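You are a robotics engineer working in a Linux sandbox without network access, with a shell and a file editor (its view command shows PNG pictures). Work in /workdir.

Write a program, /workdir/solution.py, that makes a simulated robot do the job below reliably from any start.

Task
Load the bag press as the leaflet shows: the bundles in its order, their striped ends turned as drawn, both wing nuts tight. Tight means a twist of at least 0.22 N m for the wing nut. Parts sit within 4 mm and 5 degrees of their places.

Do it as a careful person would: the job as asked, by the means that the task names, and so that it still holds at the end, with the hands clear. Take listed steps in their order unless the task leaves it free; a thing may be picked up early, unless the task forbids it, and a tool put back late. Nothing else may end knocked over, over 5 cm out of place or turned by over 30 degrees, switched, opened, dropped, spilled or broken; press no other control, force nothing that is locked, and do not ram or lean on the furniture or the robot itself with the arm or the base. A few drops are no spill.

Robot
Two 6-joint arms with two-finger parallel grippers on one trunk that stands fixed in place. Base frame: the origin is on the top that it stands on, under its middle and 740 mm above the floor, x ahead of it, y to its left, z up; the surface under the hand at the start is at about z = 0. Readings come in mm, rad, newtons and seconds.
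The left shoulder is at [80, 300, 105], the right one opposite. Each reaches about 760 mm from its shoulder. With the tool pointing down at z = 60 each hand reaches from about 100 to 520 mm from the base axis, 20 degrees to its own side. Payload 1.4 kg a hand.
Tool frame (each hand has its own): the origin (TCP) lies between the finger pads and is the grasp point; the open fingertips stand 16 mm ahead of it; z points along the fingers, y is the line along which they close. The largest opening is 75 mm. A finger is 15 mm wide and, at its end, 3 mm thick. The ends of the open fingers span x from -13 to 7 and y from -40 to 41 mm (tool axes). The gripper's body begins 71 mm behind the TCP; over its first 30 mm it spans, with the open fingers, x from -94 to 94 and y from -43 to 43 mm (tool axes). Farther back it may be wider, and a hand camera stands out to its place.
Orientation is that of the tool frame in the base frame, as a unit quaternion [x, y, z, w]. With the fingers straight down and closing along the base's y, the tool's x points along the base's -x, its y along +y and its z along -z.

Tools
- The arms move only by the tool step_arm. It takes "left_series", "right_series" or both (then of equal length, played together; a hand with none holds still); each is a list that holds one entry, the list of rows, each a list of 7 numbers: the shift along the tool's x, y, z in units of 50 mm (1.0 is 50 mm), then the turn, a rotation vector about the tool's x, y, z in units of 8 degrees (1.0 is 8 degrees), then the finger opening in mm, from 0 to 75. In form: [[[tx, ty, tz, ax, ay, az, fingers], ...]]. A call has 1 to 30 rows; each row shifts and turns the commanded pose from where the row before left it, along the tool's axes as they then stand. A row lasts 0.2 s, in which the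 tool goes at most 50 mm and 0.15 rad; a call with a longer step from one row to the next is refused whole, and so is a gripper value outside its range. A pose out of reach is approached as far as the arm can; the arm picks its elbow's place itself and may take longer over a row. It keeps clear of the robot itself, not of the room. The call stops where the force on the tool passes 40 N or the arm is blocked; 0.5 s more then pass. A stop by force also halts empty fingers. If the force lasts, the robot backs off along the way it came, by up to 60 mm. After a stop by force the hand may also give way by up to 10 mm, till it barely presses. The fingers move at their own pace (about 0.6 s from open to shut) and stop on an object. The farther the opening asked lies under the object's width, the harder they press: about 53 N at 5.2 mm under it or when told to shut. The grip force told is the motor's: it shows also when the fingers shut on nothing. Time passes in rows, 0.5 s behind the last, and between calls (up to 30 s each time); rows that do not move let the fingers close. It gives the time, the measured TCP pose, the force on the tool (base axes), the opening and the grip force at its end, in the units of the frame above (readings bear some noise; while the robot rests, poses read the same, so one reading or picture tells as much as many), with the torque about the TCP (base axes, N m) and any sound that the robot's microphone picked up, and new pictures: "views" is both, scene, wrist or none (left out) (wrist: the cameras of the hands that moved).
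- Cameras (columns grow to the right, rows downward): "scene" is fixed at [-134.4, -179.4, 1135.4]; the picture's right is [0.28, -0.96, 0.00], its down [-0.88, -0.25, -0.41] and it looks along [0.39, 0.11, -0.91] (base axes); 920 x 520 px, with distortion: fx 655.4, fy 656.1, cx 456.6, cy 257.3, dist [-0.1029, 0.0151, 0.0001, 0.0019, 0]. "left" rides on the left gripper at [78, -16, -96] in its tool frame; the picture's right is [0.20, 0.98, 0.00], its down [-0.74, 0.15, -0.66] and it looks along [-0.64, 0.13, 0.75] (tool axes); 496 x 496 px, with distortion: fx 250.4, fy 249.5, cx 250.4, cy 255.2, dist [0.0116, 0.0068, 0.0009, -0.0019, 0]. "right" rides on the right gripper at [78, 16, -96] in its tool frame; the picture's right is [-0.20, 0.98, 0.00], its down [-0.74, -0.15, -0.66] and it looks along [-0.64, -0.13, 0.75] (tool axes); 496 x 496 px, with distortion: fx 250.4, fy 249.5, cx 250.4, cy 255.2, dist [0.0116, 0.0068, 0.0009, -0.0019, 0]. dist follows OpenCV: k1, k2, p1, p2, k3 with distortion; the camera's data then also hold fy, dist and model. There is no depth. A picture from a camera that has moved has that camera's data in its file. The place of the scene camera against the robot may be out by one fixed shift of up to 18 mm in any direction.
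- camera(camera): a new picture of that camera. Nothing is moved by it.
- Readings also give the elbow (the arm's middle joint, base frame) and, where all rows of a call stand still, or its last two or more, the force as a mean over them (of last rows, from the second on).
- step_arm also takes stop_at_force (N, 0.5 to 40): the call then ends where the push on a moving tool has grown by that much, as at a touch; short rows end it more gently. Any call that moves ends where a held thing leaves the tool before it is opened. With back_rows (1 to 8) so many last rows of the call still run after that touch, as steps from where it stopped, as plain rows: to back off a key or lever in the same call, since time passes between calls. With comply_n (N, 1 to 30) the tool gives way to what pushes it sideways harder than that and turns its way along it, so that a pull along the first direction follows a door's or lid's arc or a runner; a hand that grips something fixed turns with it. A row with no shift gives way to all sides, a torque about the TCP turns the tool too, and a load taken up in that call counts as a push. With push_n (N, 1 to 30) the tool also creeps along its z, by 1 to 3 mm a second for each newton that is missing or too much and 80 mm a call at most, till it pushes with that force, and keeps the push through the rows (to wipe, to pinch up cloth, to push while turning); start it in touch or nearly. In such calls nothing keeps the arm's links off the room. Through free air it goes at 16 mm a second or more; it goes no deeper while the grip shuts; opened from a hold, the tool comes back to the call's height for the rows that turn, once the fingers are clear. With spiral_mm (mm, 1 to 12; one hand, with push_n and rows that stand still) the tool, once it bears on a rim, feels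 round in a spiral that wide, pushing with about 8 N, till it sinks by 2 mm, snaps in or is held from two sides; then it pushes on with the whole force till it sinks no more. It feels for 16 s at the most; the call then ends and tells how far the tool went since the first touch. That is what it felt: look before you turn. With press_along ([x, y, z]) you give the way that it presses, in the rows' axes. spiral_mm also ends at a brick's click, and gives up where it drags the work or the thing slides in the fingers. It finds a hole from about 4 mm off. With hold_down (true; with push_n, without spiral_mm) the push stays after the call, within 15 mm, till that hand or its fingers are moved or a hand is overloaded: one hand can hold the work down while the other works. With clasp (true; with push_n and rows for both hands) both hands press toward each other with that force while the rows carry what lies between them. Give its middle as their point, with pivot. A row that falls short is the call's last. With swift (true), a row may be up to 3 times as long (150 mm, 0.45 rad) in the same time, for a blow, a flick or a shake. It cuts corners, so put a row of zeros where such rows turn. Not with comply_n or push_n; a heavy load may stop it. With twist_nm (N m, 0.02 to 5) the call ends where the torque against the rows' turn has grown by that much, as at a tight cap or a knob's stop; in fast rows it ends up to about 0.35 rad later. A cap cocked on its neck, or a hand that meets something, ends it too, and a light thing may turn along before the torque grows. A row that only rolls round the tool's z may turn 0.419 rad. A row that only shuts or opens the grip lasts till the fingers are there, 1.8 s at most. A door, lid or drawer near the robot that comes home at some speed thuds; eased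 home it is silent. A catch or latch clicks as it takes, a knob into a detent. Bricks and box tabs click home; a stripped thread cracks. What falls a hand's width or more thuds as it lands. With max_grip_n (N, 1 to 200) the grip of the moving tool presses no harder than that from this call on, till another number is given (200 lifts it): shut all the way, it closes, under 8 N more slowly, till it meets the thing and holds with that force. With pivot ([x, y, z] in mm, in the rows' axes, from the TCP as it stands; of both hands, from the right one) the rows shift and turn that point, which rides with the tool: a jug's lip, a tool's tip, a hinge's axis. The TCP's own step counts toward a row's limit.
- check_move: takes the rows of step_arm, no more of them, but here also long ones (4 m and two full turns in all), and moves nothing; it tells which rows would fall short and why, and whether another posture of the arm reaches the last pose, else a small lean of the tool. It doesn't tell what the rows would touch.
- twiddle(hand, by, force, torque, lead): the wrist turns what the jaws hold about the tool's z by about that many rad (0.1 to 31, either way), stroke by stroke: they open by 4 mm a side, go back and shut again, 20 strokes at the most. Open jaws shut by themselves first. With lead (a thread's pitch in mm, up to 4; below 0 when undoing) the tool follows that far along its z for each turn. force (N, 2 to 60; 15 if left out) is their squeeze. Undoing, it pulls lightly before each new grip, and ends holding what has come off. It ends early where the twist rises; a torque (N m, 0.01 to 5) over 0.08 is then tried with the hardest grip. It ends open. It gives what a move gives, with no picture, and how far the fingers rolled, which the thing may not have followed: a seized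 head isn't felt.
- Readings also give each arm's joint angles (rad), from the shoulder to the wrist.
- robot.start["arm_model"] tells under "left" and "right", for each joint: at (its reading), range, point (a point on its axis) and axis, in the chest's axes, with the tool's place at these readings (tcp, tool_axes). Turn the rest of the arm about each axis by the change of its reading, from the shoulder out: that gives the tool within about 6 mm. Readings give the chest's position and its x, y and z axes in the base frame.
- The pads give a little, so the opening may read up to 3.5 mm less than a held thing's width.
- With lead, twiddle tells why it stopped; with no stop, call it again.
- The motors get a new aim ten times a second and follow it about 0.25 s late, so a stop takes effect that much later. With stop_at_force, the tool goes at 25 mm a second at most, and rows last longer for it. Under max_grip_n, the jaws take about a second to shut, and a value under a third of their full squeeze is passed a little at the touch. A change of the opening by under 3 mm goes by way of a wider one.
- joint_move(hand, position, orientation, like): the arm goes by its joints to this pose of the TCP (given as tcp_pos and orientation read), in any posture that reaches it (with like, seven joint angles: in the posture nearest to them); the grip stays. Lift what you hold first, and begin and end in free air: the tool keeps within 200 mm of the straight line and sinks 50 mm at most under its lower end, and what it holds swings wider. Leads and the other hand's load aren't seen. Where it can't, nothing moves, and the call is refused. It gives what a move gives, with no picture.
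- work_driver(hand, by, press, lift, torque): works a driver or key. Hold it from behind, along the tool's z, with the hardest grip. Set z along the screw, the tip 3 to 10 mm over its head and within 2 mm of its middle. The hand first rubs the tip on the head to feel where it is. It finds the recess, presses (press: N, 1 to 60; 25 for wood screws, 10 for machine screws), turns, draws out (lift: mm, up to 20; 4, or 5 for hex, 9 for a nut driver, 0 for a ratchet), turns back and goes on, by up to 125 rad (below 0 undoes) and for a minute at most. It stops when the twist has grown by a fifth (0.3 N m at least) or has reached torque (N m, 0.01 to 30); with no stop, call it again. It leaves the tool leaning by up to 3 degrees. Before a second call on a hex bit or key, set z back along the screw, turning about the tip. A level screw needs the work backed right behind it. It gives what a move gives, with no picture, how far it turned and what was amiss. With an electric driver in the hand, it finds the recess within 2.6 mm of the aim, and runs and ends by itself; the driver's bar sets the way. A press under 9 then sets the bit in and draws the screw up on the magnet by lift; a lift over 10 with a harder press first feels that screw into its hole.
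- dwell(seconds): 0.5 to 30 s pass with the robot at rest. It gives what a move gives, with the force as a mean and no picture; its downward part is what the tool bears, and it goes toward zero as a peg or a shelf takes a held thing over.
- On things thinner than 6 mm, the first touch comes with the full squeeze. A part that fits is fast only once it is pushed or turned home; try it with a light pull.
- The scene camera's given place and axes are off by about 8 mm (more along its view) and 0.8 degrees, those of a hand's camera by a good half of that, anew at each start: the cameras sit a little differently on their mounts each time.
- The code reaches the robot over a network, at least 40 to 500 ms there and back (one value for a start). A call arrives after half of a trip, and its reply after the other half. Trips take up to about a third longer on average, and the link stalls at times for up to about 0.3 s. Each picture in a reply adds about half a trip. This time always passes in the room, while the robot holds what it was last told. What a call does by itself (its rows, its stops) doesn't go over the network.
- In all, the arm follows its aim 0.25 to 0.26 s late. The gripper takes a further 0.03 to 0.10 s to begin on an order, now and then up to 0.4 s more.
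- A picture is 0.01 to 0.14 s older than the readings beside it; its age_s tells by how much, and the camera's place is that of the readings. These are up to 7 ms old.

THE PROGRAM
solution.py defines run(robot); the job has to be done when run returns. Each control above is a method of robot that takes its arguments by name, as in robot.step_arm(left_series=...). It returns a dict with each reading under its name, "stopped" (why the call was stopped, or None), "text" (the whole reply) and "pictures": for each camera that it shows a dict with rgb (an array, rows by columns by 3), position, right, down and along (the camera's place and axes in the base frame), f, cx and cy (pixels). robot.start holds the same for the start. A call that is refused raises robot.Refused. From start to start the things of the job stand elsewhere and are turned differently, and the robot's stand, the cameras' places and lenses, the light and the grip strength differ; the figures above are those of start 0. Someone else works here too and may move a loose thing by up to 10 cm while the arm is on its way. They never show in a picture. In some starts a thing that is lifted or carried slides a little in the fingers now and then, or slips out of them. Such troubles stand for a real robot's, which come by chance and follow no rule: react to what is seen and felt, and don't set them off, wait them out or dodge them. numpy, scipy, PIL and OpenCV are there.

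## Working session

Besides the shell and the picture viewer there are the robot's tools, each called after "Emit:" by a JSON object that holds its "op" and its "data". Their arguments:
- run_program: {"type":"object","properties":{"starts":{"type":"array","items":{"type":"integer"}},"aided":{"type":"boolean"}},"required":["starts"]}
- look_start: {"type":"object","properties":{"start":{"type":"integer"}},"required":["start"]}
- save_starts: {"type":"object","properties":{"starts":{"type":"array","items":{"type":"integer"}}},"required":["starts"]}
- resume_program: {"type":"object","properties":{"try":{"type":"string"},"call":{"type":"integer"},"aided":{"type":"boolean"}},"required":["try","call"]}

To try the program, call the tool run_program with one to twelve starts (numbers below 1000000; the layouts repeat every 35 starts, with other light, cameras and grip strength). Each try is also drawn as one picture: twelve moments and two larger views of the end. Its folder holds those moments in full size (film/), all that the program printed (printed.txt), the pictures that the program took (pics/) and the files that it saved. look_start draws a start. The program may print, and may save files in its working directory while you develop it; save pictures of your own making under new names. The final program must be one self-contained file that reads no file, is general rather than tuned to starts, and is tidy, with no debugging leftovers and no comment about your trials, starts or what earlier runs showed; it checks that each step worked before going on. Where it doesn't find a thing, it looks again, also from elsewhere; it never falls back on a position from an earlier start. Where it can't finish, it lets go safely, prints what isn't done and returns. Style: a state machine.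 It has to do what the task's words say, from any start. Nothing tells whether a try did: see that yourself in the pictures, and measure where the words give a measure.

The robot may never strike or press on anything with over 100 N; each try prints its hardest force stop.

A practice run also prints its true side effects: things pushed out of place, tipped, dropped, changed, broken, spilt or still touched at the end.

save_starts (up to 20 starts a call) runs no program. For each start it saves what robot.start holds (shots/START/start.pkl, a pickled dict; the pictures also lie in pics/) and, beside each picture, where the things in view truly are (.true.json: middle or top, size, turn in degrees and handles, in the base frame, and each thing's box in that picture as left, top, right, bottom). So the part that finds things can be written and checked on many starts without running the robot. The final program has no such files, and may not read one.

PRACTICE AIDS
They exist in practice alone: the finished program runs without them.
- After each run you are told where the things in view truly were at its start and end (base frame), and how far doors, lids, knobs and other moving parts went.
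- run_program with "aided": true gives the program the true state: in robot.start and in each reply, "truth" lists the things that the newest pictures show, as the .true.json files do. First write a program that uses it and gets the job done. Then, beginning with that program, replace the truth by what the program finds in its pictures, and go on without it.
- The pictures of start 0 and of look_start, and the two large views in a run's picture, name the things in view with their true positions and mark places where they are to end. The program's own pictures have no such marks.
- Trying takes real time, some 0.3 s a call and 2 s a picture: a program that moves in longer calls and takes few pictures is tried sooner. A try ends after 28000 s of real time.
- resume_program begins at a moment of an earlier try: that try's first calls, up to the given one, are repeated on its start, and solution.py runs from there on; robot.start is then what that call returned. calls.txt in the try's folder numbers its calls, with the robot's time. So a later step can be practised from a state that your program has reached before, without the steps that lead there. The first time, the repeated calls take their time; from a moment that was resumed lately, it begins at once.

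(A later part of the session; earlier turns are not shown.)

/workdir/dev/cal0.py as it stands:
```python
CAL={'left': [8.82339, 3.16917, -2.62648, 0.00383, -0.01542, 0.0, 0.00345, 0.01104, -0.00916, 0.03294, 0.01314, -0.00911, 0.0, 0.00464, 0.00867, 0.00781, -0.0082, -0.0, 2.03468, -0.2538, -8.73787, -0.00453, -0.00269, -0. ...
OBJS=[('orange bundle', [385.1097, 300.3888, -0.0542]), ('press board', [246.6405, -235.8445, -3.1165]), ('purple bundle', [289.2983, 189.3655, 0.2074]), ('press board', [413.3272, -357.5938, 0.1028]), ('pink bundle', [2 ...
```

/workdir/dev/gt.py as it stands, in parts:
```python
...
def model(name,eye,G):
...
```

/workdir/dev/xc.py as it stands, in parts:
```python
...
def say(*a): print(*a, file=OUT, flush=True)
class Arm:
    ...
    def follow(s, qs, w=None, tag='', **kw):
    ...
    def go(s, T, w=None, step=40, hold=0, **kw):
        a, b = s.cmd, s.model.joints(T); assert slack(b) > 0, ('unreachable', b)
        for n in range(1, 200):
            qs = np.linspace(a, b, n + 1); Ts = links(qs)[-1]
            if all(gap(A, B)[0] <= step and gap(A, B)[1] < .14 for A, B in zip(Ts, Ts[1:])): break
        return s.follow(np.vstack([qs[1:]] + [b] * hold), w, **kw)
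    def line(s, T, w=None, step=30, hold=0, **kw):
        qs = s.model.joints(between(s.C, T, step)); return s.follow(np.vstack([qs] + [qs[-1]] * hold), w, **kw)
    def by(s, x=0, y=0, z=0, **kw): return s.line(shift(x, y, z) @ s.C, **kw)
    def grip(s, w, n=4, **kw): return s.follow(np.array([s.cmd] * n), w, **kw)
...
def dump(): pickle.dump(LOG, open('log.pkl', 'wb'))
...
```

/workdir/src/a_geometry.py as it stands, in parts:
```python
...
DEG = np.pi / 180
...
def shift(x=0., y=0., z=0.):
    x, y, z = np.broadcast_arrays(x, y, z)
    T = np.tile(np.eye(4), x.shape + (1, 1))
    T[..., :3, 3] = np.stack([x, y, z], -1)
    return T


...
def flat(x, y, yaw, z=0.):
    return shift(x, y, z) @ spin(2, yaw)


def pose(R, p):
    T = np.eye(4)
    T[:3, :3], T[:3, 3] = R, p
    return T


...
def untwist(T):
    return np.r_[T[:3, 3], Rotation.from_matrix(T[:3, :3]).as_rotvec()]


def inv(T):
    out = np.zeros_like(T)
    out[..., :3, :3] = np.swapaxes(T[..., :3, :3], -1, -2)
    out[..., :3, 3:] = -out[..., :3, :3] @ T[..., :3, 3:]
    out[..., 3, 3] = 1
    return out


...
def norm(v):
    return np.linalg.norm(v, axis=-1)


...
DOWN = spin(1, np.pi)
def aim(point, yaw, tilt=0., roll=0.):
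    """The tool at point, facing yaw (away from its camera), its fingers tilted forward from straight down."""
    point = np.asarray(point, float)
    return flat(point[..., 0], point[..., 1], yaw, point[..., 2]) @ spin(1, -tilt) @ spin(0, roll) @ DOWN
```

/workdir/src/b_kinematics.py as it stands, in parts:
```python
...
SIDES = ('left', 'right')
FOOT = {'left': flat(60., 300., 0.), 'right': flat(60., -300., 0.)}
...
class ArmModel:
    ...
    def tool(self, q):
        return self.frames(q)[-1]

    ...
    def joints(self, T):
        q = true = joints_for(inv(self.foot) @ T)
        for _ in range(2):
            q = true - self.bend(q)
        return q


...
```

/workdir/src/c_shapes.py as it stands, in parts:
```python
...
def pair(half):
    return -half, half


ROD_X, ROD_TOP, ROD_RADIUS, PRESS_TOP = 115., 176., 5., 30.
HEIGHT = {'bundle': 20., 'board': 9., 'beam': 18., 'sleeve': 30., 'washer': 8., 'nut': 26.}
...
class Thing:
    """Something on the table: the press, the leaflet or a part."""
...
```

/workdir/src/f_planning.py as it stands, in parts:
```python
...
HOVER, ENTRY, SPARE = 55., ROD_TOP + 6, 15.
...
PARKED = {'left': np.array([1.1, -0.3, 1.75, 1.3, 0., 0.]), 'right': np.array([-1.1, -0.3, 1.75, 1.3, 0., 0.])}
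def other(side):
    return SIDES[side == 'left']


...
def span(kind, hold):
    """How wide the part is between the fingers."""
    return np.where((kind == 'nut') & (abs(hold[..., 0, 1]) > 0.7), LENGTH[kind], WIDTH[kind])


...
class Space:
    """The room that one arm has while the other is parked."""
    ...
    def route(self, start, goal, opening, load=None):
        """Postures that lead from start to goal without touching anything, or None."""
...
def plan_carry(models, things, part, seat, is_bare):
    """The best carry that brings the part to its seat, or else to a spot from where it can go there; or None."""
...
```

View /workdir/start0/pics/000_scene.png

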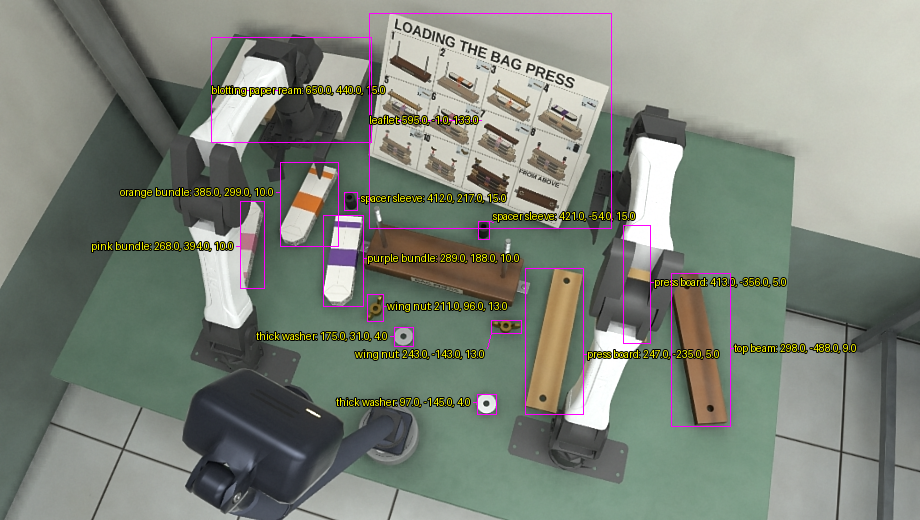

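```bash
cd /workdir/dev; cat xc.py; echo ------; cat x5.py; echo ------; cat mk.sh build.py; echo -----; cut -c1-600 cal0.py; echo ----; cat layout.py t_plan.py draw.py mont.py crop.py
```

```text
from b_kinematics import *
import pickle
np.set_printoptions(precision=2, suppress=True, linewidth=200)
OUT = open('out.txt', 'w'); LOG = []
def say(*a): print(*a, file=OUT, flush=True)
class Arm:
    def __init__(s, robot, side, errors):
        s.robot, s.side, s.model = robot, side, ArmModel(side, np.array(errors)); s.r = robot.start; s.cmd = s.q.copy(); s.w = s.r[side + '_gripper_width']; s.fix = np.eye(4)
    @property
    def q(s): return read_joints(s.r, s.side)
    @property
    def T(s): return s.model.tool(s.q)
    @property
    def C(s): return s.model.tool(s.cmd)
    def follow(s, qs, w=None, tag='', **kw):
        if w is not None: s.w = w
        qs = np.vstack([s.cmd, qs]); assert np.isfinite(qs).all(), 'reach'
        if slack(qs).min() < 0: say('LIMIT', slack(qs).min())
        Ts = links(qs)[-1]; rows = [[*map(float, untwist(D) / np.r_[[50] * 3, [8 * DEG] * 3]), float(s.w)] for D in inv(Ts[:-1]) @ Ts[1:]]
        for i in range(0, len(rows), 30):
            k = dict(kw)
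            if i + 30 < len(rows): k.pop('views', None)
            s.r = s.robot.step_arm(**{s.side + '_series': [rows[i:i + 30]]}, **k)
            if s.r['stopped']: break
        s.cmd = qs[-1]; s.note(tag)
        if s.r['stopped']: s.cmd = s.q
        return s.r
    def note(s, tag=''):
        r = s.r; LOG.append((tag, s.side, s.cmd.copy(), r))
        say(tag, s.side[0], 't', r['t'], 'at', s.T[:3, 3], 'lag', s.T[:3, 3] - s.C[:3, 3], 'dq', np.round((s.q - s.cmd) * 1000).astype(int), 'F', np.array(r[s.side + '_force']), 'w', r[s.side + '_gripper_width'], r[s.side + '_gripper_force'], r['stopped'] or '', [l for l in r['text'].split('\n') if not l.startswith(('left', 'right', 'chest', 't:'))] or '')
    def go(s, T, w=None, step=40, hold=0, **kw):
        a, b = s.cmd, s.model.joints(T); assert slack(b) > 0, ('unreachable', b)
        for n in range(1, 200):
            qs = np.linspace(a, b, n + 1); Ts = links(qs)[-1]
            if all(gap(A, B)[0] <= step and gap(A, B)[1] < .14 for A, B in zip(Ts, Ts[1:])): break
        return s.follow(np.vstack([qs[1:]] + [b] * hold), w, **kw)
    def line(s, T, w=None, step=30, hold=0, **kw):
        qs = s.model.joints(between(s.C, T, step)); return s.follow(np.vstack([qs] + [qs[-1]] * hold), w, **kw)
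    def by(s, x=0, y=0, z=0, **kw): return s.line(shift(x, y, z) @ s.C, **kw)
    def grip(s, w, n=4, **kw): return s.follow(np.array([s.cmd] * n), w, **kw)
    def settle(s, T, tol=.3, n=5, **kw):
        goal = s.model.joints(T)
        for i in range(n):
            e = s.T[:3, 3] - T[:3, 3]
            if norm(e) < tol: break
            s.follow(np.array([s.cmd + (goal - s.q)] * 2), tag='settle %.2f' % norm(e), **kw)
    def pic(s): return s.robot.camera(camera=s.side)
def watch(A, target, yaw, tilt, dist, off=.35):
    R = aim([0, 0, 0], yaw * DEG, tilt * DEG); d = R[:3, :3] @ [-np.sin(off), 0, np.cos(off)]; c = R[:3, :3] @ CAMERA[A.side][:3, 3]
    return shift(*(np.array(target) - dist * d - c)) @ R
def dump(): pickle.dump(LOG, open('log.pkl', 'wb'))
def truth(r, name, near=None):
    ts = [t for t in r.get('truth') or [] if name in t['name'] and (near is None or norm(np.array(t['centre'][:2]) - near[:2]) < 40)]
    say('   truth', [(t['centre'], t['yaw'], t['tilt'], t['foot_top_z']) for t in ts]); return ts
def about(c, a): return flat(c[0], c[1], a) @ shift(-c[0], -c[1], 0)
def restore(A, cmd, w): A.cmd = np.array(cmd); A.w = w
------
KIND={'press board':'board','top beam':'beam','spacer sleeve':'sleeve','thick washer':'washer','wing nut':'nut','press':'press'}
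def run(robot):
    A = {s: Arm(robot, s, CAL[s]) for s in SIDES}; models = {s: A[s].model for s in SIDES}
    things = [Thing(KIND.get(n, 'bundle'), flat(*p), None if n in KIND else n.split()[0]) for n, p in OBJS]
    press = things[-1]; press.pose = flat(330.1, -.1, np.pi / 2); things.append(Thing('leaflet', flat(595, -1, -9 * DEG) @ shift(-96)))
    def travel(a, q, load=None, w=None, **kw):
        way = Space(models, a.side, [t for t in things if t.pose[2,3] > -1]).route(a.cmd, q, a.w if w is None else w, load); assert way is not None
        for k, b in enumerate(way): a.go(a.model.tool(b), w=w, tag='travel', **(kw if k == len(way) - 1 else {}))
    def creep(a, T0, T1, **kw):
        q = a.cmd + a.model.joints(T1) - a.model.joints(T0) + .6 * (a.model.joints(T0) - a.q); a.follow(np.array([(a.cmd + q) / 2, q]), **kw)
    def find(r, t, near):
        name = t.colour or t.kind; ts = [x for x in r['truth'] if name in x['name']]
        return min(ts, key=lambda x: norm(np.array(x['centre'][:2]) - near[:2])) if ts else None
    def job(t, goal, top):
        best = None; G, cost = grasps(t.kind); rest = [x for x in things if x is not t]; S = spin(2, SAME_TURNS[t.kind]); sup = [x for x in rest if x.fitted] + [press]
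        for sd in SIDES:
            sp = Space(models, sd, rest); S2 = spin(2, ANY_TURN) if t.kind == 'nut' else S
            a = sp.rate((t.pose @ S)[:, None] @ G, upward(HOVER), OPENING[t.kind]); b = sp.rate((goal @ S2)[:, None] @ G, upward(top - goal[2, 3]), WIDTH[t.kind] + 12, sup)
            if t.kind == 'nut': b = b * np.roll(b, 9, 0)
            sc = np.minimum(a.max(0), b.max(0)); sc = np.where(sc > 0, sc - .3 * cost, -9); k = sc.argmax()
            if best is None or sc[k] > best[0]: best = (sc[k], sd, G[k], S[a[:, k].argmax()], goal @ S2[b[:, k].argmax()])
        sc, sd, G, S, goal = best; a = A[sd]; say('==', t, sd, sc, untwist(inv(DOWN)@G)); assert sc > -9
        o = A[other(sd)]
        if abs(o.cmd - PARKED[o.side]).max() > .05: travel(o, PARKED[o.side])
        travel(a, a.model.joints(shift(z=HOVER) @ t.pose @ S @ G), w=OPENING[t.kind], views='wrist')
        x = find(a.r, t, t.pose[:3, 3])
        if norm(np.array(x['centre'][:2]) - t.pose[:2, 3]) > 4:
            say('MOVED', x); t.pose = flat(*x['centre'][:2], x['yaw'] * DEG); return job(t, goal, top)
        T = t.pose @ S @ G
        a.line(shift(z=4) @ T, step=15, tag='down'); creep(a, shift(z=4) @ T, T, views='wrist', tag='at'); a.grip(0, views='wrist', tag='grip')
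        t.pose = shift(z=-999); a.line(shift(z=HOVER) @ T, views='wrist', tag='lift'); say(find(a.r, t, T[:3, 3]))
        at = lambda z, d=(0, 0): shift(*d, z - goal[2, 3]) @ goal @ G
        travel(a, a.model.joints(at(top + 8)), load=(t.kind, inv(G)), views='wrist'); say(find(a.r, t, goal[:3, 3]))
        d = (0, 0)
        if t.kind != 'bundle':
            for d in [(0, 0), (1.2, 0), (-1.2, 0), (0, 1.2), (0, -1.2), (1.2, 1.2), (-1.2, -1.2), (1.2, -1.2), (-1.2, 1.2)]:
                a.line(at(184, d), step=5, tag='over'); zs = (184, 181, 178.5, 175, 171)
                for z0, z1 in zip(zs, zs[1:]):
                    if z1 > 176: creep(a, at(z0, d), at(z1, d), tag='creep', views='wrist')
                    else: a.by(z=z1 - z0, step=2, tag='enter', views='wrist')
                x = find(a.r, t, goal[:3, 3]); say(x)
                if x['centre'][2] - HEIGHT[t.kind] / 2 < 173.6 and x['tilt'] < 2: break
            else: raise RuntimeError('no entry')
        if t.kind == 'nut':
            a.by(z=-1.5); a.follow(a.model.joints(np.array([about(goal[:3, 3], -k * 6 * DEG) @ a.C for k in range(1, 16)])), tag='turn', views='wrist'); say(find(a.r, t, goal[:3, 3]))
            a.grip(66, tag='open'); a.by(z=40)
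        else:
            a.line(at(goal[2, 3] + 4), step=12, tag='lower', views='wrist'); creep(a, at(goal[2, 3] + 4), at(goal[2, 3] - .5), tag='set', views='wrist')
            a.grip(WIDTH[t.kind] + 12, tag='open'); a.line(at(top + 8), step=25, views='wrist', tag='away'); say('END', find(a.r, t, goal[:3, 3]))
        t.pose = goal; t.fitted = True
    get = lambda k: [t for t in things if k in (t.kind, t.colour) and not t.fitted]
    try:
        for s in SIDES: A[s].go(aim([380, FOOT[s][1, 3], 200], 0, 20 * DEG)); A[s].go(models[s].tool(PARKED[s]))
        z = 28.
        for k, turn in (('orange', np.pi), ('board', 0), ('purple', 0), ('board', 0), ('pink', np.pi), ('beam', 0)):
            t = get(k)[0]; job(t, press.pose @ flat(0, 0, turn, z), 182); z += HEIGHT[t.kind]
        for k in ('sleeve', 'washer', 'nut'):
            for x in pair(ROD_X):
                goal = press.pose @ shift(x, 0, z if k != 'nut' else 172); t = min(get(k), key=lambda t: norm(t.pose[:2, 3] - goal[:2, 3])); job(t, goal, 182)
            z += HEIGHT[k]
    finally: dump()
------
#!/bin/bash
cd /workdir; python dev/build.py solution.py src/a_geometry.py src/b_kinematics.py src/c_shapes.py src/f_planning.py dev/xc.py dev/cal0.py dev/$1.py
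import sys,re
out=[]
for f in sys.argv[2:]:
    out.append(''.join(l for l in open(f) if not re.match(r'from [a-z]_\w+ import',l)))
open(sys.argv[1],'w').write(''.join(out))
-----
CAL={'left': [8.82339, 3.16917, -2.62648, 0.00383, -0.01542, 0.0, 0.00345, 0.01104, -0.00916, 0.03294, 0.01314, -0.00911, 0.0, 0.00464, 0.00867, 0.00781, -0.0082, -0.0, 2.03468, -0.2538, -8.73787, -0.00453, -0.00269, -0.00011], 'right': [14.88088, 0.78584, -2.37425, -0.00492, -0.0116, -0.0, 0.00016, 0.00239, -0.00171, 0.06234, 0.01366, 0.01124, -0.0, 0.00885, 0.00742, 0.01044, -0.00958, 0.0, -2.35108, -4.48902, -6.46244, 0.00969, 7e-05, 0.00037]}
OBJS=[('orange bundle', [385.1097, 300.3888, -0.0542]), ('press board', [246.6405, -235.8445, -3.1165]), ('purple bundle', [289.2983, 189.3655, 0.2074]), ('press board', [413.3272, -357.5938, 0.1028]), ('pink bundle', [267.7961, 394.9358, -2.9273]), ('top beam', [297.9774, -489.7732, -2.824]), ('spacer sleeve', [420.9782, -54.3754, 1.1519]), ('spacer sleeve', [412.8956, 217.8607, -0.3142]), ('thick washer', [96.4118, -145.4182, -1.4486]), ('thick washer', [174.5393, 31.1692, 2.9147]), ('wing nut', [211.0, 96.0, -0.1745]), ('wing nut', [243.0, -143.0, 1.7453]), ('press', [330.3431, -0.0031, 1.5
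----
import sys; sys.path[:0]=['/workdir/src','/workdir/dev']
from c_shapes import *
import geo
np.set_printoptions(precision=2,suppress=True,linewidth=200)
KIND={'press board':'board','top beam':'beam','spacer sleeve':'sleeve','thick washer':'washer','wing nut':'nut'}
PC={(330,0):(0,2,7,12,14,15,21,22,26,30,31,32,34),(330,50):(1,3,16),(330,100):(8,11,20,25),(330,150):(28,),(330,200):(23,),(330,-100):(9,17,27),(330,-200):(13,33),(330,-300):(18,),(280,-50):(5,24),(280,0):(19,),(280,50):(10,),(280,100):(29,),(230,0):(4,)}
def from_truth(ts):
    out=[]
    for t in ts:
        n=t['name']; P=flat(*t['centre'][:2],t['yaw']*DEG,t['foot_top_z'][0])
        if n in KIND: out.append(Thing(KIND[n],P))
        elif 'bundle' in n: out.append(Thing('bundle',P,n.split()[0]))
        elif n=='leaflet': out.append(Thing('leaflet',P@spin(2,np.pi/2)@shift(-96)))
    return out
def layout(s):
    th=from_truth(geo.things(s)); c=[k for k,v in PC.items() if s%35 in v]
    th.append(Thing('press',flat(*c[0],np.pi/2) if c else flat(400,130,133*DEG))); return th
import sys; sys.path[:0]=['/workdir/dev','/workdir/src']
from layout import *
from f_planning import *
import time
rng=np.random.default_rng(int(sys.argv[1]))
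def errs():
    e=np.zeros(24); e[6:12]=rng.normal(0,[.5,.5,.7,2.2,1,2])*DEG; e[0]=4.2*e[9]/DEG; return e
for s in (map(int,sys.argv[2:]) if sys.argv[2:] else range(35)):
    models={sd:ArmModel(sd,errs()) for sd in SIDES}
    th=layout(s); press=th[-1]; press.fitted=True; t0=time.time(); o=[]; z=30; c=press.pose[:2,3]
    def bare(P): return (P[...,0]>0)&(P[...,0]<650)&(abs(P[...,1])<700)&~((abs(P[...,0]-c[0]-320)<105)&(abs(P[...,1]-c[1]-440)<155))
    steps=[('orange',0,np.pi),('board',0,0),('purple',0,0),('board',0,0),('pink',0,np.pi),('beam',0,0)]+[(k,x,0) for k in('sleeve','washer','nut') for x in pair(115)]
    q={sd:PARKED[sd] for sd in SIDES}
    for k,x,turn in steps:
        c_=[t for t in th if k in(t.kind,t.colour) and not t.fitted]
        if not c_: o.append('?'); continue
        seat=press.pose@flat(x,0,turn,z if k!='nut' else 171); t=min(c_,key=lambda t:norm(t.pose[:2,3]-seat[:2,3])); w=k[:2]+':'
        for i in range(3):
            p=plan_carry(models,th,t,seat,bare)
            if p is None: w+='FAIL%s'%t.pose[:2,3]; break
            m=models[p.side]; w+=p.side[0]; q[other(p.side)]=PARKED[other(p.side)]
            a=m.joints(shift(z=HOVER)@t.pose@p.hold); b=m.joints(p.way[-1]@p.goal@p.hold)
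            if Space(models,p.side,th).route(q[p.side],a,span(t.kind,p.hold)+SPARE) is None: w+='(NOWAY1)'
            if Space(models,p.side,[u for u in th if u is not t]).route(a,b,span(t.kind,p.hold),(t.kind,inv(p.hold))) is None: w+='(NOWAY2)'
            t.pose=p.goal; q[p.side]=b
            if p.final: break
        t.pose=seat; t.fitted=True; o.append(w)
        if x>=0: z+=HEIGHT[t.kind]
    if 'FAIL' in str(o) or 'NOWAY' in str(o): print(s,' '.join(o),'%.0fs'%(time.time()-t0),flush=True)
import sys; sys.path[:0]=['/workdir/src','/workdir/dev']
from c_shapes import *
import pickle
np.set_printoptions(precision=2,suppress=True,linewidth=200)
def proj(p,Y):
    K=np.array([[p['f'],0,p['cx']],[0,p['fy'],p['cy']],[0,0,1]]); return cv2.projectPoints(np.asarray(Y,float),np.zeros(3),np.zeros(3),K,np.array(p['dist'],float))[0][:,0]
def wire(im,p,M,solids,sc,col=(0,0,255),org=(0,0)):
    for s in solids:
        Y=apply(M,s.corners)
        if Y[:,2].min()<10: continue
        u=(proj(p,Y)-org+.5)*sc-.5; h=cv2.convexHull(u.astype(np.float32)); cv2.polylines(im,[(h*8).astype(np.int32)],True,col,1,cv2.LINE_AA,3)
def big(p,sc,g=.7): return cv2.resize((255*(p['rgb'][...,::-1]/255.)**g).astype(np.uint8),None,fx=sc,fy=sc,interpolation=cv2.INTER_CUBIC)
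import sys, cv2, numpy as np, os
out, ncol, sc = sys.argv[1], int(sys.argv[2]), float(sys.argv[3]); ims=[]
for f in sys.argv[4:]:
    im=cv2.imread(f); im=cv2.resize(im,None,fx=sc,fy=sc,interpolation=cv2.INTER_AREA if sc<1 else cv2.INTER_CUBIC); cv2.putText(im,os.path.basename(f)[:-4],(4,14),0,.5,(0,255,255),1); ims.append(im)
h=max(i.shape[0] for i in ims); w=max(i.shape[1] for i in ims)
ims=[cv2.copyMakeBorder(i,0,h-i.shape[0],0,w-i.shape[1],0) for i in ims]
while len(ims)%ncol: ims.append(ims[0]*0)
cv2.imwrite(out,np.vstack([np.hstack(ims[i:i+ncol]) for i in range(0,len(ims),ncol)]))
import sys, cv2, numpy as np
# out ncol size  file:cx:cy:half ...
out,ncol,S=sys.argv[1],int(sys.argv[2]),int(sys.argv[3]); ims=[]
for a in sys.argv[4:]:
    f,cx,cy,h=a.split(':'); cx,cy,h=int(cx),int(cy),int(h); im=cv2.imread(f); k=S/(2*h)
    M=np.array([[k,0,-k*(cx-h)],[0,k,-k*(cy-h)]]); c=cv2.warpAffine(im,M,(S,S),flags=cv2.INTER_CUBIC)
    c=(255*(c/255.)**0.75).astype(np.uint8)
    st=10 if h<=60 else 20 if h<=120 else 50
    for u in range((cx-h)//st*st+st,cx+h,st): x=int(k*(u-cx+h)); cv2.line(c,(x,0),(x,6),(0,255,255)); cv2.putText(c,str(u),(x-10,18),0,.35,(0,255,255))
    for v in range((cy-h)//st*st+st,cy+h,st): y=int(k*(v-cy+h)); cv2.line(c,(0,y),(6,y),(0,255,255)); cv2.putText(c,str(v),(8,y+4),0,.35,(0,255,255))
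    ims.append(c)
while len(ims)%ncol: ims.append(ims[0]*0)
cv2.imwrite(out,np.vstack([np.hstack(ims[i:i+ncol]) for i in range(0,len(ims),ncol)]))
```

```bash
cd /workdir/dev; cat vis0.py; echo ------; cat vis1.py; echo ------; cat gt.py; echo -----; cat ba.py
```

```text
from kin import *
TABLE_RGB = np.array([95., 115., 101.])
# material: log(R/G), log(B/G) prototypes
TONES = dict(table=[(-.19, -.13), (-.24,-.14)], grey=[(0.01, -.02)], pine=[(.22, -.48), (.17,-.36), (.27,-.58)], oak=[(.40, -.38), (.28, -.22), (.5,-.55)], orange=[(.62, -.93), (.45,-.75),(.8,-1.2)],
             purple=[(.5, .85), (.28,.48)], pink=[(.48, .2), (.25,.12)], brass=[(.2, -.95), (.03, -1.0), (.05,-.6)])
NAMES = list(TONES) + ['black']
class Shot:
    def __init__(s, pic):
        s.pic = pic; s.read = pose(Rot.from_matrix(np.array([pic['right'], pic['down'], pic['along']]).T).as_matrix(), pic['position']); s.T = s.read
        rgb = pic['rgb'].astype(np.float32); s.h, s.w = rgb.shape[:2]
        sm = cv2.GaussianBlur(rgb, (0, 0), 1.0) + 1
        a, b = np.log(sm[..., 0] / sm[..., 1]), np.log(sm[..., 2] / sm[..., 1])
        green = (a + b < -.22) & (a < -.07) & (b>-.4) & (sm[..., 1] > 35)
        gain = TABLE_RGB / np.median(rgb[green], 0)
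        s.rgb = rgb * gain.astype(np.float32)
        sm = cv2.GaussianBlur(s.rgb, (0, 0), .8) + 2
        s.a, s.b, s.v = np.log(sm[..., 0] / sm[..., 1]), np.log(sm[..., 2] / sm[..., 1]), sm.mean(2)
        d = np.array([np.min([(s.a - u) ** 2 + .5*(s.b - v) ** 2 for u, v in TONES[n]], 0) for n in TONES])
        s.label = d.argmin(0).astype(np.uint8)
        s.label[(s.label == 1) & (s.v < 75)] = NAMES.index('black')
    def project(s, Y):
        p = s.pic; z = np.maximum(Y[..., 2], 1e-3); x = np.clip(Y[..., 0] / z, -1.6, 1.6); y = np.clip(Y[..., 1] / z, -1.6, 1.6); k1, k2, p1, p2, k3 = p['dist']; r = x * x + y * y
        d = 1 + r * (k1 + r * (k2 + r * k3))
        return np.stack([p['f'] * (x * d + 2 * p1 * x * y + p2 * (r + 2 * x * x)) + p['cx'], p['fy'] * (y * d + p1 * (r + 2 * y * y) + 2 * p2 * x * y) + p['cy']], -1)
    def rays(s, uv):
        p = s.pic; K = np.array([[p['f'], 0, p['cx']], [0, p['fy'], p['cy']], [0, 0, 1]])
        xy = cv2.undistortPoints(np.asarray(uv, float).reshape(-1, 1, 2), K, np.asarray(p['dist'], float)).reshape(-1, 2)
        return np.c_[xy, np.ones(len(xy))]
def apply(T, P): return np.asarray(P) @ T[:3, :3].T + T[:3, 3]
PAL = np.array([(0,90,0),(220,220,220),(230,200,100),(130,70,30),(255,120,0),(130,0,200),(255,130,200),(255,255,0),(30,30,30)],np.uint8)
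------
from vis0 import *
from scipy.optimize import least_squares
def sample(im, uv):
    uv = uv.astype(np.float32); sh = uv.shape[:-1]; u = uv.reshape(sh[0], -1, 2)
    return cv2.remap(im, u[..., 0], u[..., 1], cv2.INTER_LINEAR, borderMode=cv2.BORDER_REPLICATE).reshape(sh + im.shape[2:])
def rect(l, w): return np.array([[l, w], [-l, w], [-l, -w], [l, -w]]) / 2
def prism_edges(poly, z0, z1, eye, step=8):
    P, D = [], []
    n = len(poly); nrm = [np.array([(poly[(i+1)%n] - poly[i])[1], -(poly[(i+1)%n] - poly[i])[0]]) for i in range(n)]
    front = [nrm[i] @ (eye[:2] - poly[i]) > 0 for i in range(n)]
    for i in range(n):
        a, b = poly[i], poly[(i + 1) % n]; L = np.linalg.norm(b - a); k = max(int(L / step), 2)
        t = (np.arange(k) + .5) / k; t = (2 + t * (L - 4)) / L
        P.append(np.c_[a + np.outer(t, b - a), np.full(k, z0 if front[i] else z1)]); D.append(np.tile([*((b - a) / L), 0], (k, 1)))
    return np.vstack(P), np.vstack(D)
def ring_edges(c, r, z0, z1, eye, n=24):
    a = np.arange(n) * 2 * np.pi / n; u = np.c_[np.cos(a), np.sin(a)]
    front = (u * (eye[:2] - c - r * u)).sum(1) > 0
    return np.c_[c + r * u, np.where(front, z0, z1)], np.c_[-u[:, 1], u[:, 0], 0 * a]
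def hole_edges(c, r, z, n=16):
    a = np.arange(n) * 2 * np.pi / n; u = np.c_[np.cos(a), np.sin(a)]
    return np.c_[c + r * u, np.full(n, z)], -np.c_[-u[:, 1], u[:, 0], 0 * a]
def side_edges(c, r, zs, eye):
    e = eye[:2] - c; d = np.linalg.norm(e); a0 = np.arctan2(e[1], e[0]); h = np.arccos(min(r / d, 1)); P, D = [], []
    for sg in (1, -1):
        P += [[*(c + r * np.array([np.cos(a0 + sg * h), np.sin(a0 + sg * h)])), z] for z in zs]; D += [[0, 0, sg]] * len(zs)
    return np.array(P), np.array(D, float)
def find_edges(S, M, P, D, inner, outer, reach):
    """M: part->camera. returns found uv, normals, ok"""
    Y = apply(M, P); uv = S.project(Y); t = S.project(apply(M, P + .2 * D)) - uv; t /= np.linalg.norm(t, axis=1, keepdims=True) + 1e-9
    n = np.c_[-t[:, 1], t[:, 0]]
    off = np.arange(-reach - 3, reach + 3.01, .5)
    G = uv[:, None] + off[None, :, None] * n[:, None]
    prof = (sample(S.rgb, G) + sample(S.rgb, G + t[:, None]) + sample(S.rgb, G - t[:, None])) / 3
    g = np.linalg.norm(prof[:, 8:-4] - prof[:, 4:-8], axis=2)
    lab = S.label[np.clip(G[..., 1].round().astype(int), 0, S.h - 1), np.clip(G[..., 0].round().astype(int), 0, S.w - 1)]
    sc = g * np.isin(lab[:, :-12], [NAMES.index(k) for k in inner]) * np.isin(lab[:, 12:], [NAMES.index(k) for k in outer])
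    peak = np.zeros_like(g, bool); peak[:, 1:-1] = (g[:, 1:-1] >= g[:, 2:]) & (g[:, 1:-1] >= g[:, :-2])
    o = off[6:-6]; sc = np.minimum(sc,60) * peak * np.exp(-.7 * (o / reach) ** 2)
    k = np.clip(sc.argmax(1), 1, len(o) - 2); i = np.arange(len(k))
    d = o[k] + .25 * (g[i, k - 1] - g[i, k + 1]) / np.minimum(g[i, k - 1] - 2 * g[i, k] + g[i, k + 1], -1e-6)
    f = uv + d[:, None] * n
    ok = (sc[i, k] > 8) & (Y[:, 2] > 20) & (f > 4).all(1) & (f < [S.w - 5, S.h - 5]).all(1) & (abs(d)<reach+1)
    return f, n, ok
def twist(x): return pose(rot(x[3:6]), x[:3])
def flat(x, y, yaw, z=0): return pose(rz(yaw), [x, y, z])
------
import sys; sys.path.insert(0,'/workdir/dev')
from vis1 import *
np.set_printoptions(precision=2,suppress=True,linewidth=200)
G=dict(L=290.,W=90.,H=24.,S=115.,Z=175.,r=5.,hb=6.5,hs=115.)
WOOD=['pine','oak']; ANY=NAMES
def model(name,eye,G):
    if name=='press board': return [(*prism_edges(rect(270,54),0,9,eye),WOOD,['table'])]+[(*hole_edges(np.array([s*G['hs'],0]),G['hb'],9),WOOD,ANY) for s in(1,-1)]
    if name=='top beam': return [(*prism_edges(rect(280,54),0,18,eye),WOOD,['table'])]
    if name=='thick washer': return [(*ring_edges(np.zeros(2),17,0,8,eye),['grey','black'],['table'])]
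    if name=='spacer sleeve': return [(*side_edges(np.zeros(2),11,np.arange(3,28,4),eye),['grey','black'],['table'])]
    if 'bundle' in name:
        P,D=prism_edges(rect(180,52),0,20,eye); k=(P[:,0]>-60)&(P[:,2]>10); return [(P[k],D[k],['grey','orange','purple','pink'],['table'])]
    if name=='press':
        o=[(*prism_edges(rect(G['L'],G['W']),0,G['H'],eye,step=np.hypot(G['L'],0)/35.5),WOOD,['table'])]
        for s in(1,-1):
            c=np.array([s*G['S'],0]); o.append((*side_edges(c,G['r'],np.r_[np.arange(30,70,6),G['Z']-np.arange(4,34,4)],eye),['grey','black'],WOOD+['table']))
            P,D=ring_edges(c,G['r']-1,-1,G['Z'],eye,12); k=P[:,2]>0; o.append((P[k],D[k],['grey'],WOOD+['table']))
        return o
    return []
def gather(S,T,objs,reach,G):
    out=[]
    for j,(name,O) in enumerate(objs):
        M=inv(T)@O
        if M[2,3]<-50 or np.linalg.norm(M[:3,3])>650: continue
        for e,(P,D,a,b) in enumerate(model(name,inv(M)[:3,3],G)):
            if len(P)==0: continue
            r=reach if len(P)!=16 else min(reach,3)
            if len(P)==16 and reach>5: continue
            f,n,ok=find_edges(S,M,P,D,a,b,r)
            if ok.any(): out.append((j,e,P[ok],f[ok],n[ok]))
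    return out
def fitcam(S,T,objs,G,reaches=(20,12,8,5,3,2)):
    for reach in reaches:
        ob=gather(S,T,objs,reach,G)
        if not ob: return T,0,9
        X=np.vstack([apply(objs[j][1],P) for j,e,P,f,n in ob]); f=np.vstack([o[3] for o in ob]); n=np.vstack([o[4] for o in ob])
        fun=lambda x: np.r_[((S.project(apply(inv(T@twist(x)),X))-f)*n).sum(1),x[:3]/20,x[3:]/.1]
        r=least_squares(fun,np.zeros(6),loss='cauchy',f_scale=max(reach/5,.5),x_scale=[1,1,1,.005,.005,.005],max_nfev=15); T=T@twist(r.x)
    return T,int((abs(r.fun)<1).sum()),np.median(abs(r.fun))
def coarse(S,T,objs):
    pts=[];tone=[]
    for name,O in objs:
        dims={'press board':(270,54,9,'pine'),'top beam':(280,54,18,'oak'),'press':(290,90,24,'oak'),'thick washer':(24,24,8,'grey'),'wing nut':(40,10,14,'brass')}.get(name) or ((34,48,20,name.split()[0]) if 'bundle' in name else None)
        if not dims: continue
        l,w,h,t=dims; g=np.array([[x,y,h] for x in np.linspace(-l/2+4,l/2-4,10 if l>100 else 5) for y in np.linspace(-w/2+4,w/2-4,3)])
        pts.append(apply(O,g)); tone+=[NAMES.index(t)]*len(g)
    X=np.vstack(pts); tone=np.array(tone); best=(-1e9,None)
    for c in np.arange(-.12,.121,.03):
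      for dz in (-15,0,15):
        T1=pose(T[:3,:3]@rz(c),T[:3,3]+[0,0,dz]); Y=apply(inv(T1),X); k=Y[:,2]>30; uv=S.project(Y[k])
        sh=np.array([(a,b) for a in range(-48,49,4) for b in range(-48,49,4)]); U=(uv[None]+sh[:,None]).round().astype(int)
        ins=(U>=0).all(2)&(U<496).all(2); lab=S.label[np.clip(U[...,1],0,495),np.clip(U[...,0],0,495)]
        sc=((lab==tone[k])*ins).sum(1)-((lab==0)*ins).sum(1)*.7; i=sc.argmax()
        if sc[i]>best[0]: best=(sc[i],T1@pose(rot([sh[i,1]/320,-sh[i,0]/320,0]),[0,0,0]))
    return best[1]
def draw(S,T,objs,G,sc=1):
    im=cv2.resize(np.clip(S.rgb,0,255).astype(np.uint8)[...,::-1],None,fx=sc,fy=sc,interpolation=cv2.INTER_CUBIC)
    for name,O in objs:
        M=inv(T)@O
        for P,D,a,b in model(name,inv(M)[:3,3],G):
            Y=apply(M,P)
            for u in S.project(Y[Y[:,2]>20]): cv2.circle(im,tuple(((u+.5)*sc-.5).round().astype(int).tolist()),1,(0,0,255),-1)
    return im
def loadrun(path):
    L=pickle.load(open(path+'/log.pkl','rb')); th={}
    for _,_,r in L:
        for t in r.get('truth') or []: th[(t['name'],tuple(t['centre']))]=t
    objs=[(t['name'],flat(*t['centre'][:2],np.radians(t['yaw']))) for t in th.values() if t['name'] not in('leaflet','blotting paper ream')]
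    V=[(sd,Shot(r['pictures'][sd]),own(sd,r[sd+'_joint angles']),r) for sd,_,r in L if sd in r['pictures']]
    sc=[Shot(r['pictures']['scene']) for sd,_,r in L if 'scene' in r['pictures']][0]
    # press from scene
    n,cc,st,ce=cv2.connectedComponentsWithStats((sc.label==3).astype(np.uint8)); best=None
    for i in range(1,n):
        if st[i,4]<1500: continue
        v,u=np.nonzero(cc==i); d=sc.rays(np.c_[u,v])@sc.T[:3,:3].T; X=sc.T[:3,3]+d*((20-sc.T[2,3])/d[:,2:3])
        if abs(X[:,1].mean())<150 and X[:,0].mean()<450: best=X.mean(0)
    objs.append(('press',flat(best[0],best[1],np.pi/2)))
    return objs,V,sc
if __name__=='__main__':
    objs,V,sc=loadrun(sys.argv[1]); ims=[]; out=[]
    for sd,S,q,r in V:
        T=coarse(S,S.read,objs); T,n,m=fitcam(S,T,objs[:-1],G); out.append((T,n,m))
        E=inv(S.read)@T; print(sd[0],n,round(m,2),T[:3,3]-S.read[:3,3],np.degrees(rotvec(T[:3,:3]@S.read[:3,:3].T)),end=' | ' if len(out)%2 else '\n'); ims.append(draw(S,T,objs,G)[:380])
    pickle.dump(out,open(sys.argv[1]+'/gt0.pkl','wb'))
    cv2.imwrite('/workdir/tmp/a.png',np.vstack([np.hstack([ims[j] for j in js]) for js in ((2,5,9),(25,30,35))]))
-----
from gt import *
import scipy.sparse as sp
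from scipy.sparse.linalg import spsolve
def ba(objs,V,Ts,G,reach,keys,fixcam=False):
    no,nv=len(objs),len(V); N=3*no+6*nv+len(keys); blocks=[]
    for i,(sd,S,q,r) in enumerate(V):
        for j,(name,O) in enumerate(objs):
            M=inv(Ts[i])@O
            if M[2,3]<-50 or np.linalg.norm(M[:3,3])>650: continue
            eye=inv(M)[:3,3]; m0=model(name,eye,G); mk=[model(name,eye,{**G,k:G[k]+.001}) for k in keys]
            for e,(P,D,a,b) in enumerate(m0):
                if len(P)==0: continue
                f,n,ok=find_edges(S,M,P,D,a,b,reach if name=='press' else min(reach,2.5))
                if not ok.any(): continue
                dP=[(m[e][0]-P)[ok]/.001 if m[e][0].shape==P.shape else P[ok]*0 for m in mk]
                P,f,n=P[ok],f[ok],n[ok]; res=lambda M,P:((S.project(apply(M,P))-f)*n).sum(1); r0=res(M,P); J=np.zeros((len(P),N))
                for k in range(6):
                    x=np.zeros(6); x[k]=1e-3 if k<3 else 1e-6; J[:,3*no+6*i+k]=(res(inv(twist(x))@M,P)-r0)/x[k]
                for k,kk in enumerate((0,1,5)):
                    x=np.zeros(6); x[kk]=1e-3 if k<2 else 1e-6; J[:,3*j+k]=(res(M@twist(x),P)-r0)/x[kk]
                for k in range(len(keys)): J[:,3*no+6*nv+k]=(res(M,P+np.clip(dP[k],-2,2)*1e-3)-r0)/1e-3
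                blocks.append((sp.csr_matrix(J),r0))
    J=sp.vstack([b[0] for b in blocks]).tocsr(); r0=np.concatenate([b[1] for b in blocks]); x=np.zeros(N)
    pr=np.r_[np.concatenate([[1/.3,1/.3,1/.005] if n!='press' else [.01,.01,1] for n,O in objs]),np.tile([.02]*3+[5]*3,nv)*(1e4 if fixcam else 1),[.01]*len(keys)]**2
    for it in range(8):
        r=r0+J@x; w=1/(1+(r/max(reach/5,.4))**2)/.3**2/4
        x=spsolve((J.T@sp.diags(w)@J+sp.diags(pr)).tocsc(),-J.T@(w*r0))
    objs=[(n,O@flat(*x[3*j:3*j+3])) for j,(n,O) in enumerate(objs)]
    Ts=[T@twist(x[3*no+6*i:3*no+6*i+6]) for i,T in enumerate(Ts)]
    G={**G,**{k:G[k]+x[3*no+6*nv+i] for i,k in enumerate(keys)}}
    return objs,Ts,G,np.median(abs(r0+J@x))
if __name__=='__main__':
  for path in sys.argv[1:]:
    objs,V,sc=loadrun(path); Ts=[]
    for sd,S,q,r in V: Ts.append(fitcam(S,coarse(S,S.read,objs),objs[:-1],G)[0])
    g=dict(G)
    for reach,keys,fx in ((25,[],1),(15,['L','W'],1),(10,['L','W','H','S'],1),(10,['L','W','H','S','Z'],1),(5,list(G),0),(3,list(G),0),(2,list(G),0),(2,list(G),0)):
        objs,Ts,g,m=ba(objs,V,Ts,g,reach,keys,fx)
    print(path,round(m,3),{k:round(float(v),2) for k,v in g.items()},objs[-1][1][:2,3],np.degrees(rotvec(objs[-1][1][:3,:3]))[2])
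    pickle.dump((objs,Ts,g),open(path+'/gt.pkl','wb'))
    cv2.imwrite('/workdir/tmp/a.png',np.vstack([np.hstack([draw(V[j][1],Ts[j],objs,g)[:330] for j in js]) for js in ((2,5,9),(25,30,35))]))
```

```bash
cd /workdir; cat > dev/x7.py <<'E'
KIND={'press board':'board','top beam':'beam','spacer sleeve':'sleeve','thick washer':'washer','wing nut':'nut','press':'press'}
def run(robot):
    A = {s: Arm(robot, s, CAL[s]) for s in SIDES}; models = {s: A[s].model for s in SIDES}
    things = [Thing(KIND.get(n, 'bundle'), flat(*p), None if n in KIND else n.split()[0]) for n, p in OBJS]
    press = things[-1]; press.pose = flat(330.1, -.1, np.pi / 2); press.fitted=True; things.append(Thing('leaflet', flat(595, -1, -9 * DEG) @ shift(-96)))
    def bare(P): return (P[...,0]>0)&(P[...,0]<520)&(abs(P[...,1])<700)
    def travel(a, q, load=None, w=None, **kw):
        way = Space(models, a.side, [t for t in things if t.pose[2,3] > -1]).route(a.cmd, q, a.w if w is None else w, load); assert way is not None
        for k, b in enumerate(way): a.go(a.model.tool(b), w=w, tag='travel', **(kw if k == len(way) - 1 else {}))
    def creep(a, T0, T1, **kw):
        q = a.cmd + a.model.joints(T1) - a.model.joints(T0) + .6 * (a.model.joints(T0) - a.q); a.follow(np.array([(a.cmd + q) / 2, q]), **kw)
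    def find(r, t, near):
        name = t.colour or t.kind; ts = [x for x in r['truth'] if name in x['name']]
        return min(ts, key=lambda x: norm(np.array(x['centre'][:2]) - near[:2])) if ts else None
    def job(t, seat):
        p = plan_carry(models, things, t, seat, bare); G=p.hold; goal=p.goal; sd=p.side
        a = A[sd]; say('==', t, sd, p.final, untwist(inv(DOWN)@G)); w=float(span(t.kind,G))
        o = A[other(sd)]
        if abs(o.cmd - PARKED[o.side]).max() > .05: travel(o, PARKED[o.side])
        travel(a, a.model.joints(shift(z=HOVER) @ t.pose @ G), w=w+SPARE, views='wrist')
        x = find(a.r, t, t.pose[:3, 3])
        if norm(np.array(x['centre'][:2]) - t.pose[:2, 3]) > 4:
            say('MOVED', x); t.pose = flat(*x['centre'][:2], x['yaw'] * DEG); return job(t, seat)
        T = t.pose @ G
        a.line(shift(z=4) @ T, step=15, tag='down'); creep(a, shift(z=4) @ T, T, views='wrist', tag='at'); a.grip(0, views='wrist', tag='grip')
        t.pose = shift(z=-999); a.line(shift(z=HOVER) @ T, views='wrist', tag='lift'); say(find(a.r, t, T[:3, 3]))
        at = lambda z, d=(0, 0): shift(*d, z - goal[2, 3]) @ goal @ G
        if not p.final:
            travel(a, a.model.joints(at(HOVER)), load=(t.kind, inv(G))); a.line(at(4), step=15); creep(a,at(4),at(0)); a.grip(w+SPARE); a.line(at(HOVER)); t.pose=goal; return job(t,seat)
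        travel(a, a.model.joints(at(190)), load=(t.kind, inv(G)), views='wrist'); say(find(a.r, t, goal[:3, 3]))
        d = (0, 0)
        if t.kind != 'bundle':
            for d in [(0, 0), (1.2, 0), (-1.2, 0), (0, 1.2), (0, -1.2), (1.2, 1.2), (-1.2, -1.2), (1.2, -1.2), (-1.2, 1.2)]:
                a.line(at(184, d), step=5, tag='over'); zs = (184, 181, 178.5, 175, 171)
                for z0, z1 in zip(zs, zs[1:]):
                    if z1 > 176: creep(a, at(z0, d), at(z1, d), tag='creep', views='wrist')
                    else: a.by(z=z1 - z0, step=2, tag='enter', views='wrist')
                x = find(a.r, t, goal[:3, 3]); say(x)
                if x['foot_top_z'][0] < 173.6 and x['tilt'] < 2: break
            else: raise RuntimeError('no entry')
        if t.kind == 'nut':
            say('CMD', list(map(float,a.cmd))); return
        else:
            a.line(at(goal[2, 3] + 4), step=12, tag='lower', views='wrist'); creep(a, at(goal[2, 3] + 4), at(goal[2, 3] - .5), tag='set', views='wrist')
            a.grip(w + 12, tag='open'); a.line(at(190), step=25, views='wrist', tag='away'); say('END', find(a.r, t, goal[:3, 3]))
        t.pose = goal; t.fitted = True
    get = lambda k: [t for t in things if k in (t.kind, t.colour) and not t.fitted]
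    try:
        for s in SIDES: A[s].go(aim([380, FOOT[s][1, 3], 200], 0, 20 * DEG)); A[s].go(models[s].tool(PARKED[s]))
        z = 30.
        for k, turn in (('orange', np.pi), ('board', 0), ('purple', 0), ('board', 0), ('pink', np.pi), ('beam', 0)):
            t = get(k)[0]; job(t, press.pose @ flat(0, 0, turn, z)); z += HEIGHT[t.kind]
        for k in ('sleeve', 'washer', 'nut'):
            for x in pair(ROD_X)[:1 if k=='nut' else 2]:
                goal = press.pose @ shift(x, 0, z if k != 'nut' else 172); t = min(get(k), key=lambda t: norm(t.pose[:2, 3] - goal[:2, 3])); job(t, goal)
            z += HEIGHT[k]
    finally: dump()
E
bash dev/mk.sh x7
```

```text
(no output)
```

Emit:
{"op": "run_program", "data": {"starts": [0], "aided": true}}

```text
start 0: the program ran to its end; ended at 364 s after 231 calls; force stops 0; side effects: pr nut1 is still touched; picture: runs/017_start0/film.png
truly, at the start (base frame, mm): orange bundle middle [385.0, 299.0, 10.0], turned -3.0 degrees; press board middle [247.0, -235.0, 5.0], turned -179.0 degrees; purple bundle middle [289.0, 188.0, 10.0], turned 12.0 degrees; press board middle [413.0, -356.0, 5.0], turned 6.0 degrees; pink bundle middle [268.0, 394.0, 10.0], turned -168.0 degrees; top beam middle [298.0, -488.0, 9.0], turned -162.0 degrees; spacer sleeve middle [421.0, -54.0, 15.0], turned 66.0 degrees; spacer sleeve middle [412.0, 217.0, 15.0], turned -18.0 degrees; thick washer middle [97.0, -145.0, 4.0], turned -83.0 degrees; thick washer middle [175.0, 31.0, 4.0], turned 167.0 degrees; wing nut middle [211.0, 96.0, 13.0], turned -10.0 degrees; wing nut middle [243.0, -143.0, 13.0], turned 100.0 degrees; blotting paper ream middle [650.0, 440.0, 15.0], turned -88.0 degrees; leaflet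 middle [595.0, -1.0, 133.0], turned -99.0 degrees
truly, at the end (base frame, mm): orange bundle middle [329.0, -1.0, 40.0], turned -90.0 degrees; press board middle [331.0, 0.0, 54.0], turned -90.0 degrees; purple bundle middle [330.0, -1.0, 69.0], turned 89.0 degrees; press board middle [330.0, 1.0, 83.0], turned 90.0 degrees; pink bundle middle [332.0, 1.0, 98.0], turned -89.0 degrees; top beam middle [329.0, -1.0, 117.0], turned -90.0 degrees; spacer sleeve middle [330.0, -114.0, 141.0], turned 3.0 degrees; thick washer middle [329.0, -115.0, 160.0], turned 130.0 degrees; wing nut middle [211.0, 96.0, 13.0], turned -10.0 degrees; wing nut middle [330.0, -115.0, 185.0], turned 60.0 degrees; leaflet middle [595.0, -1.0, 133.0], turned -99.0 degrees
```

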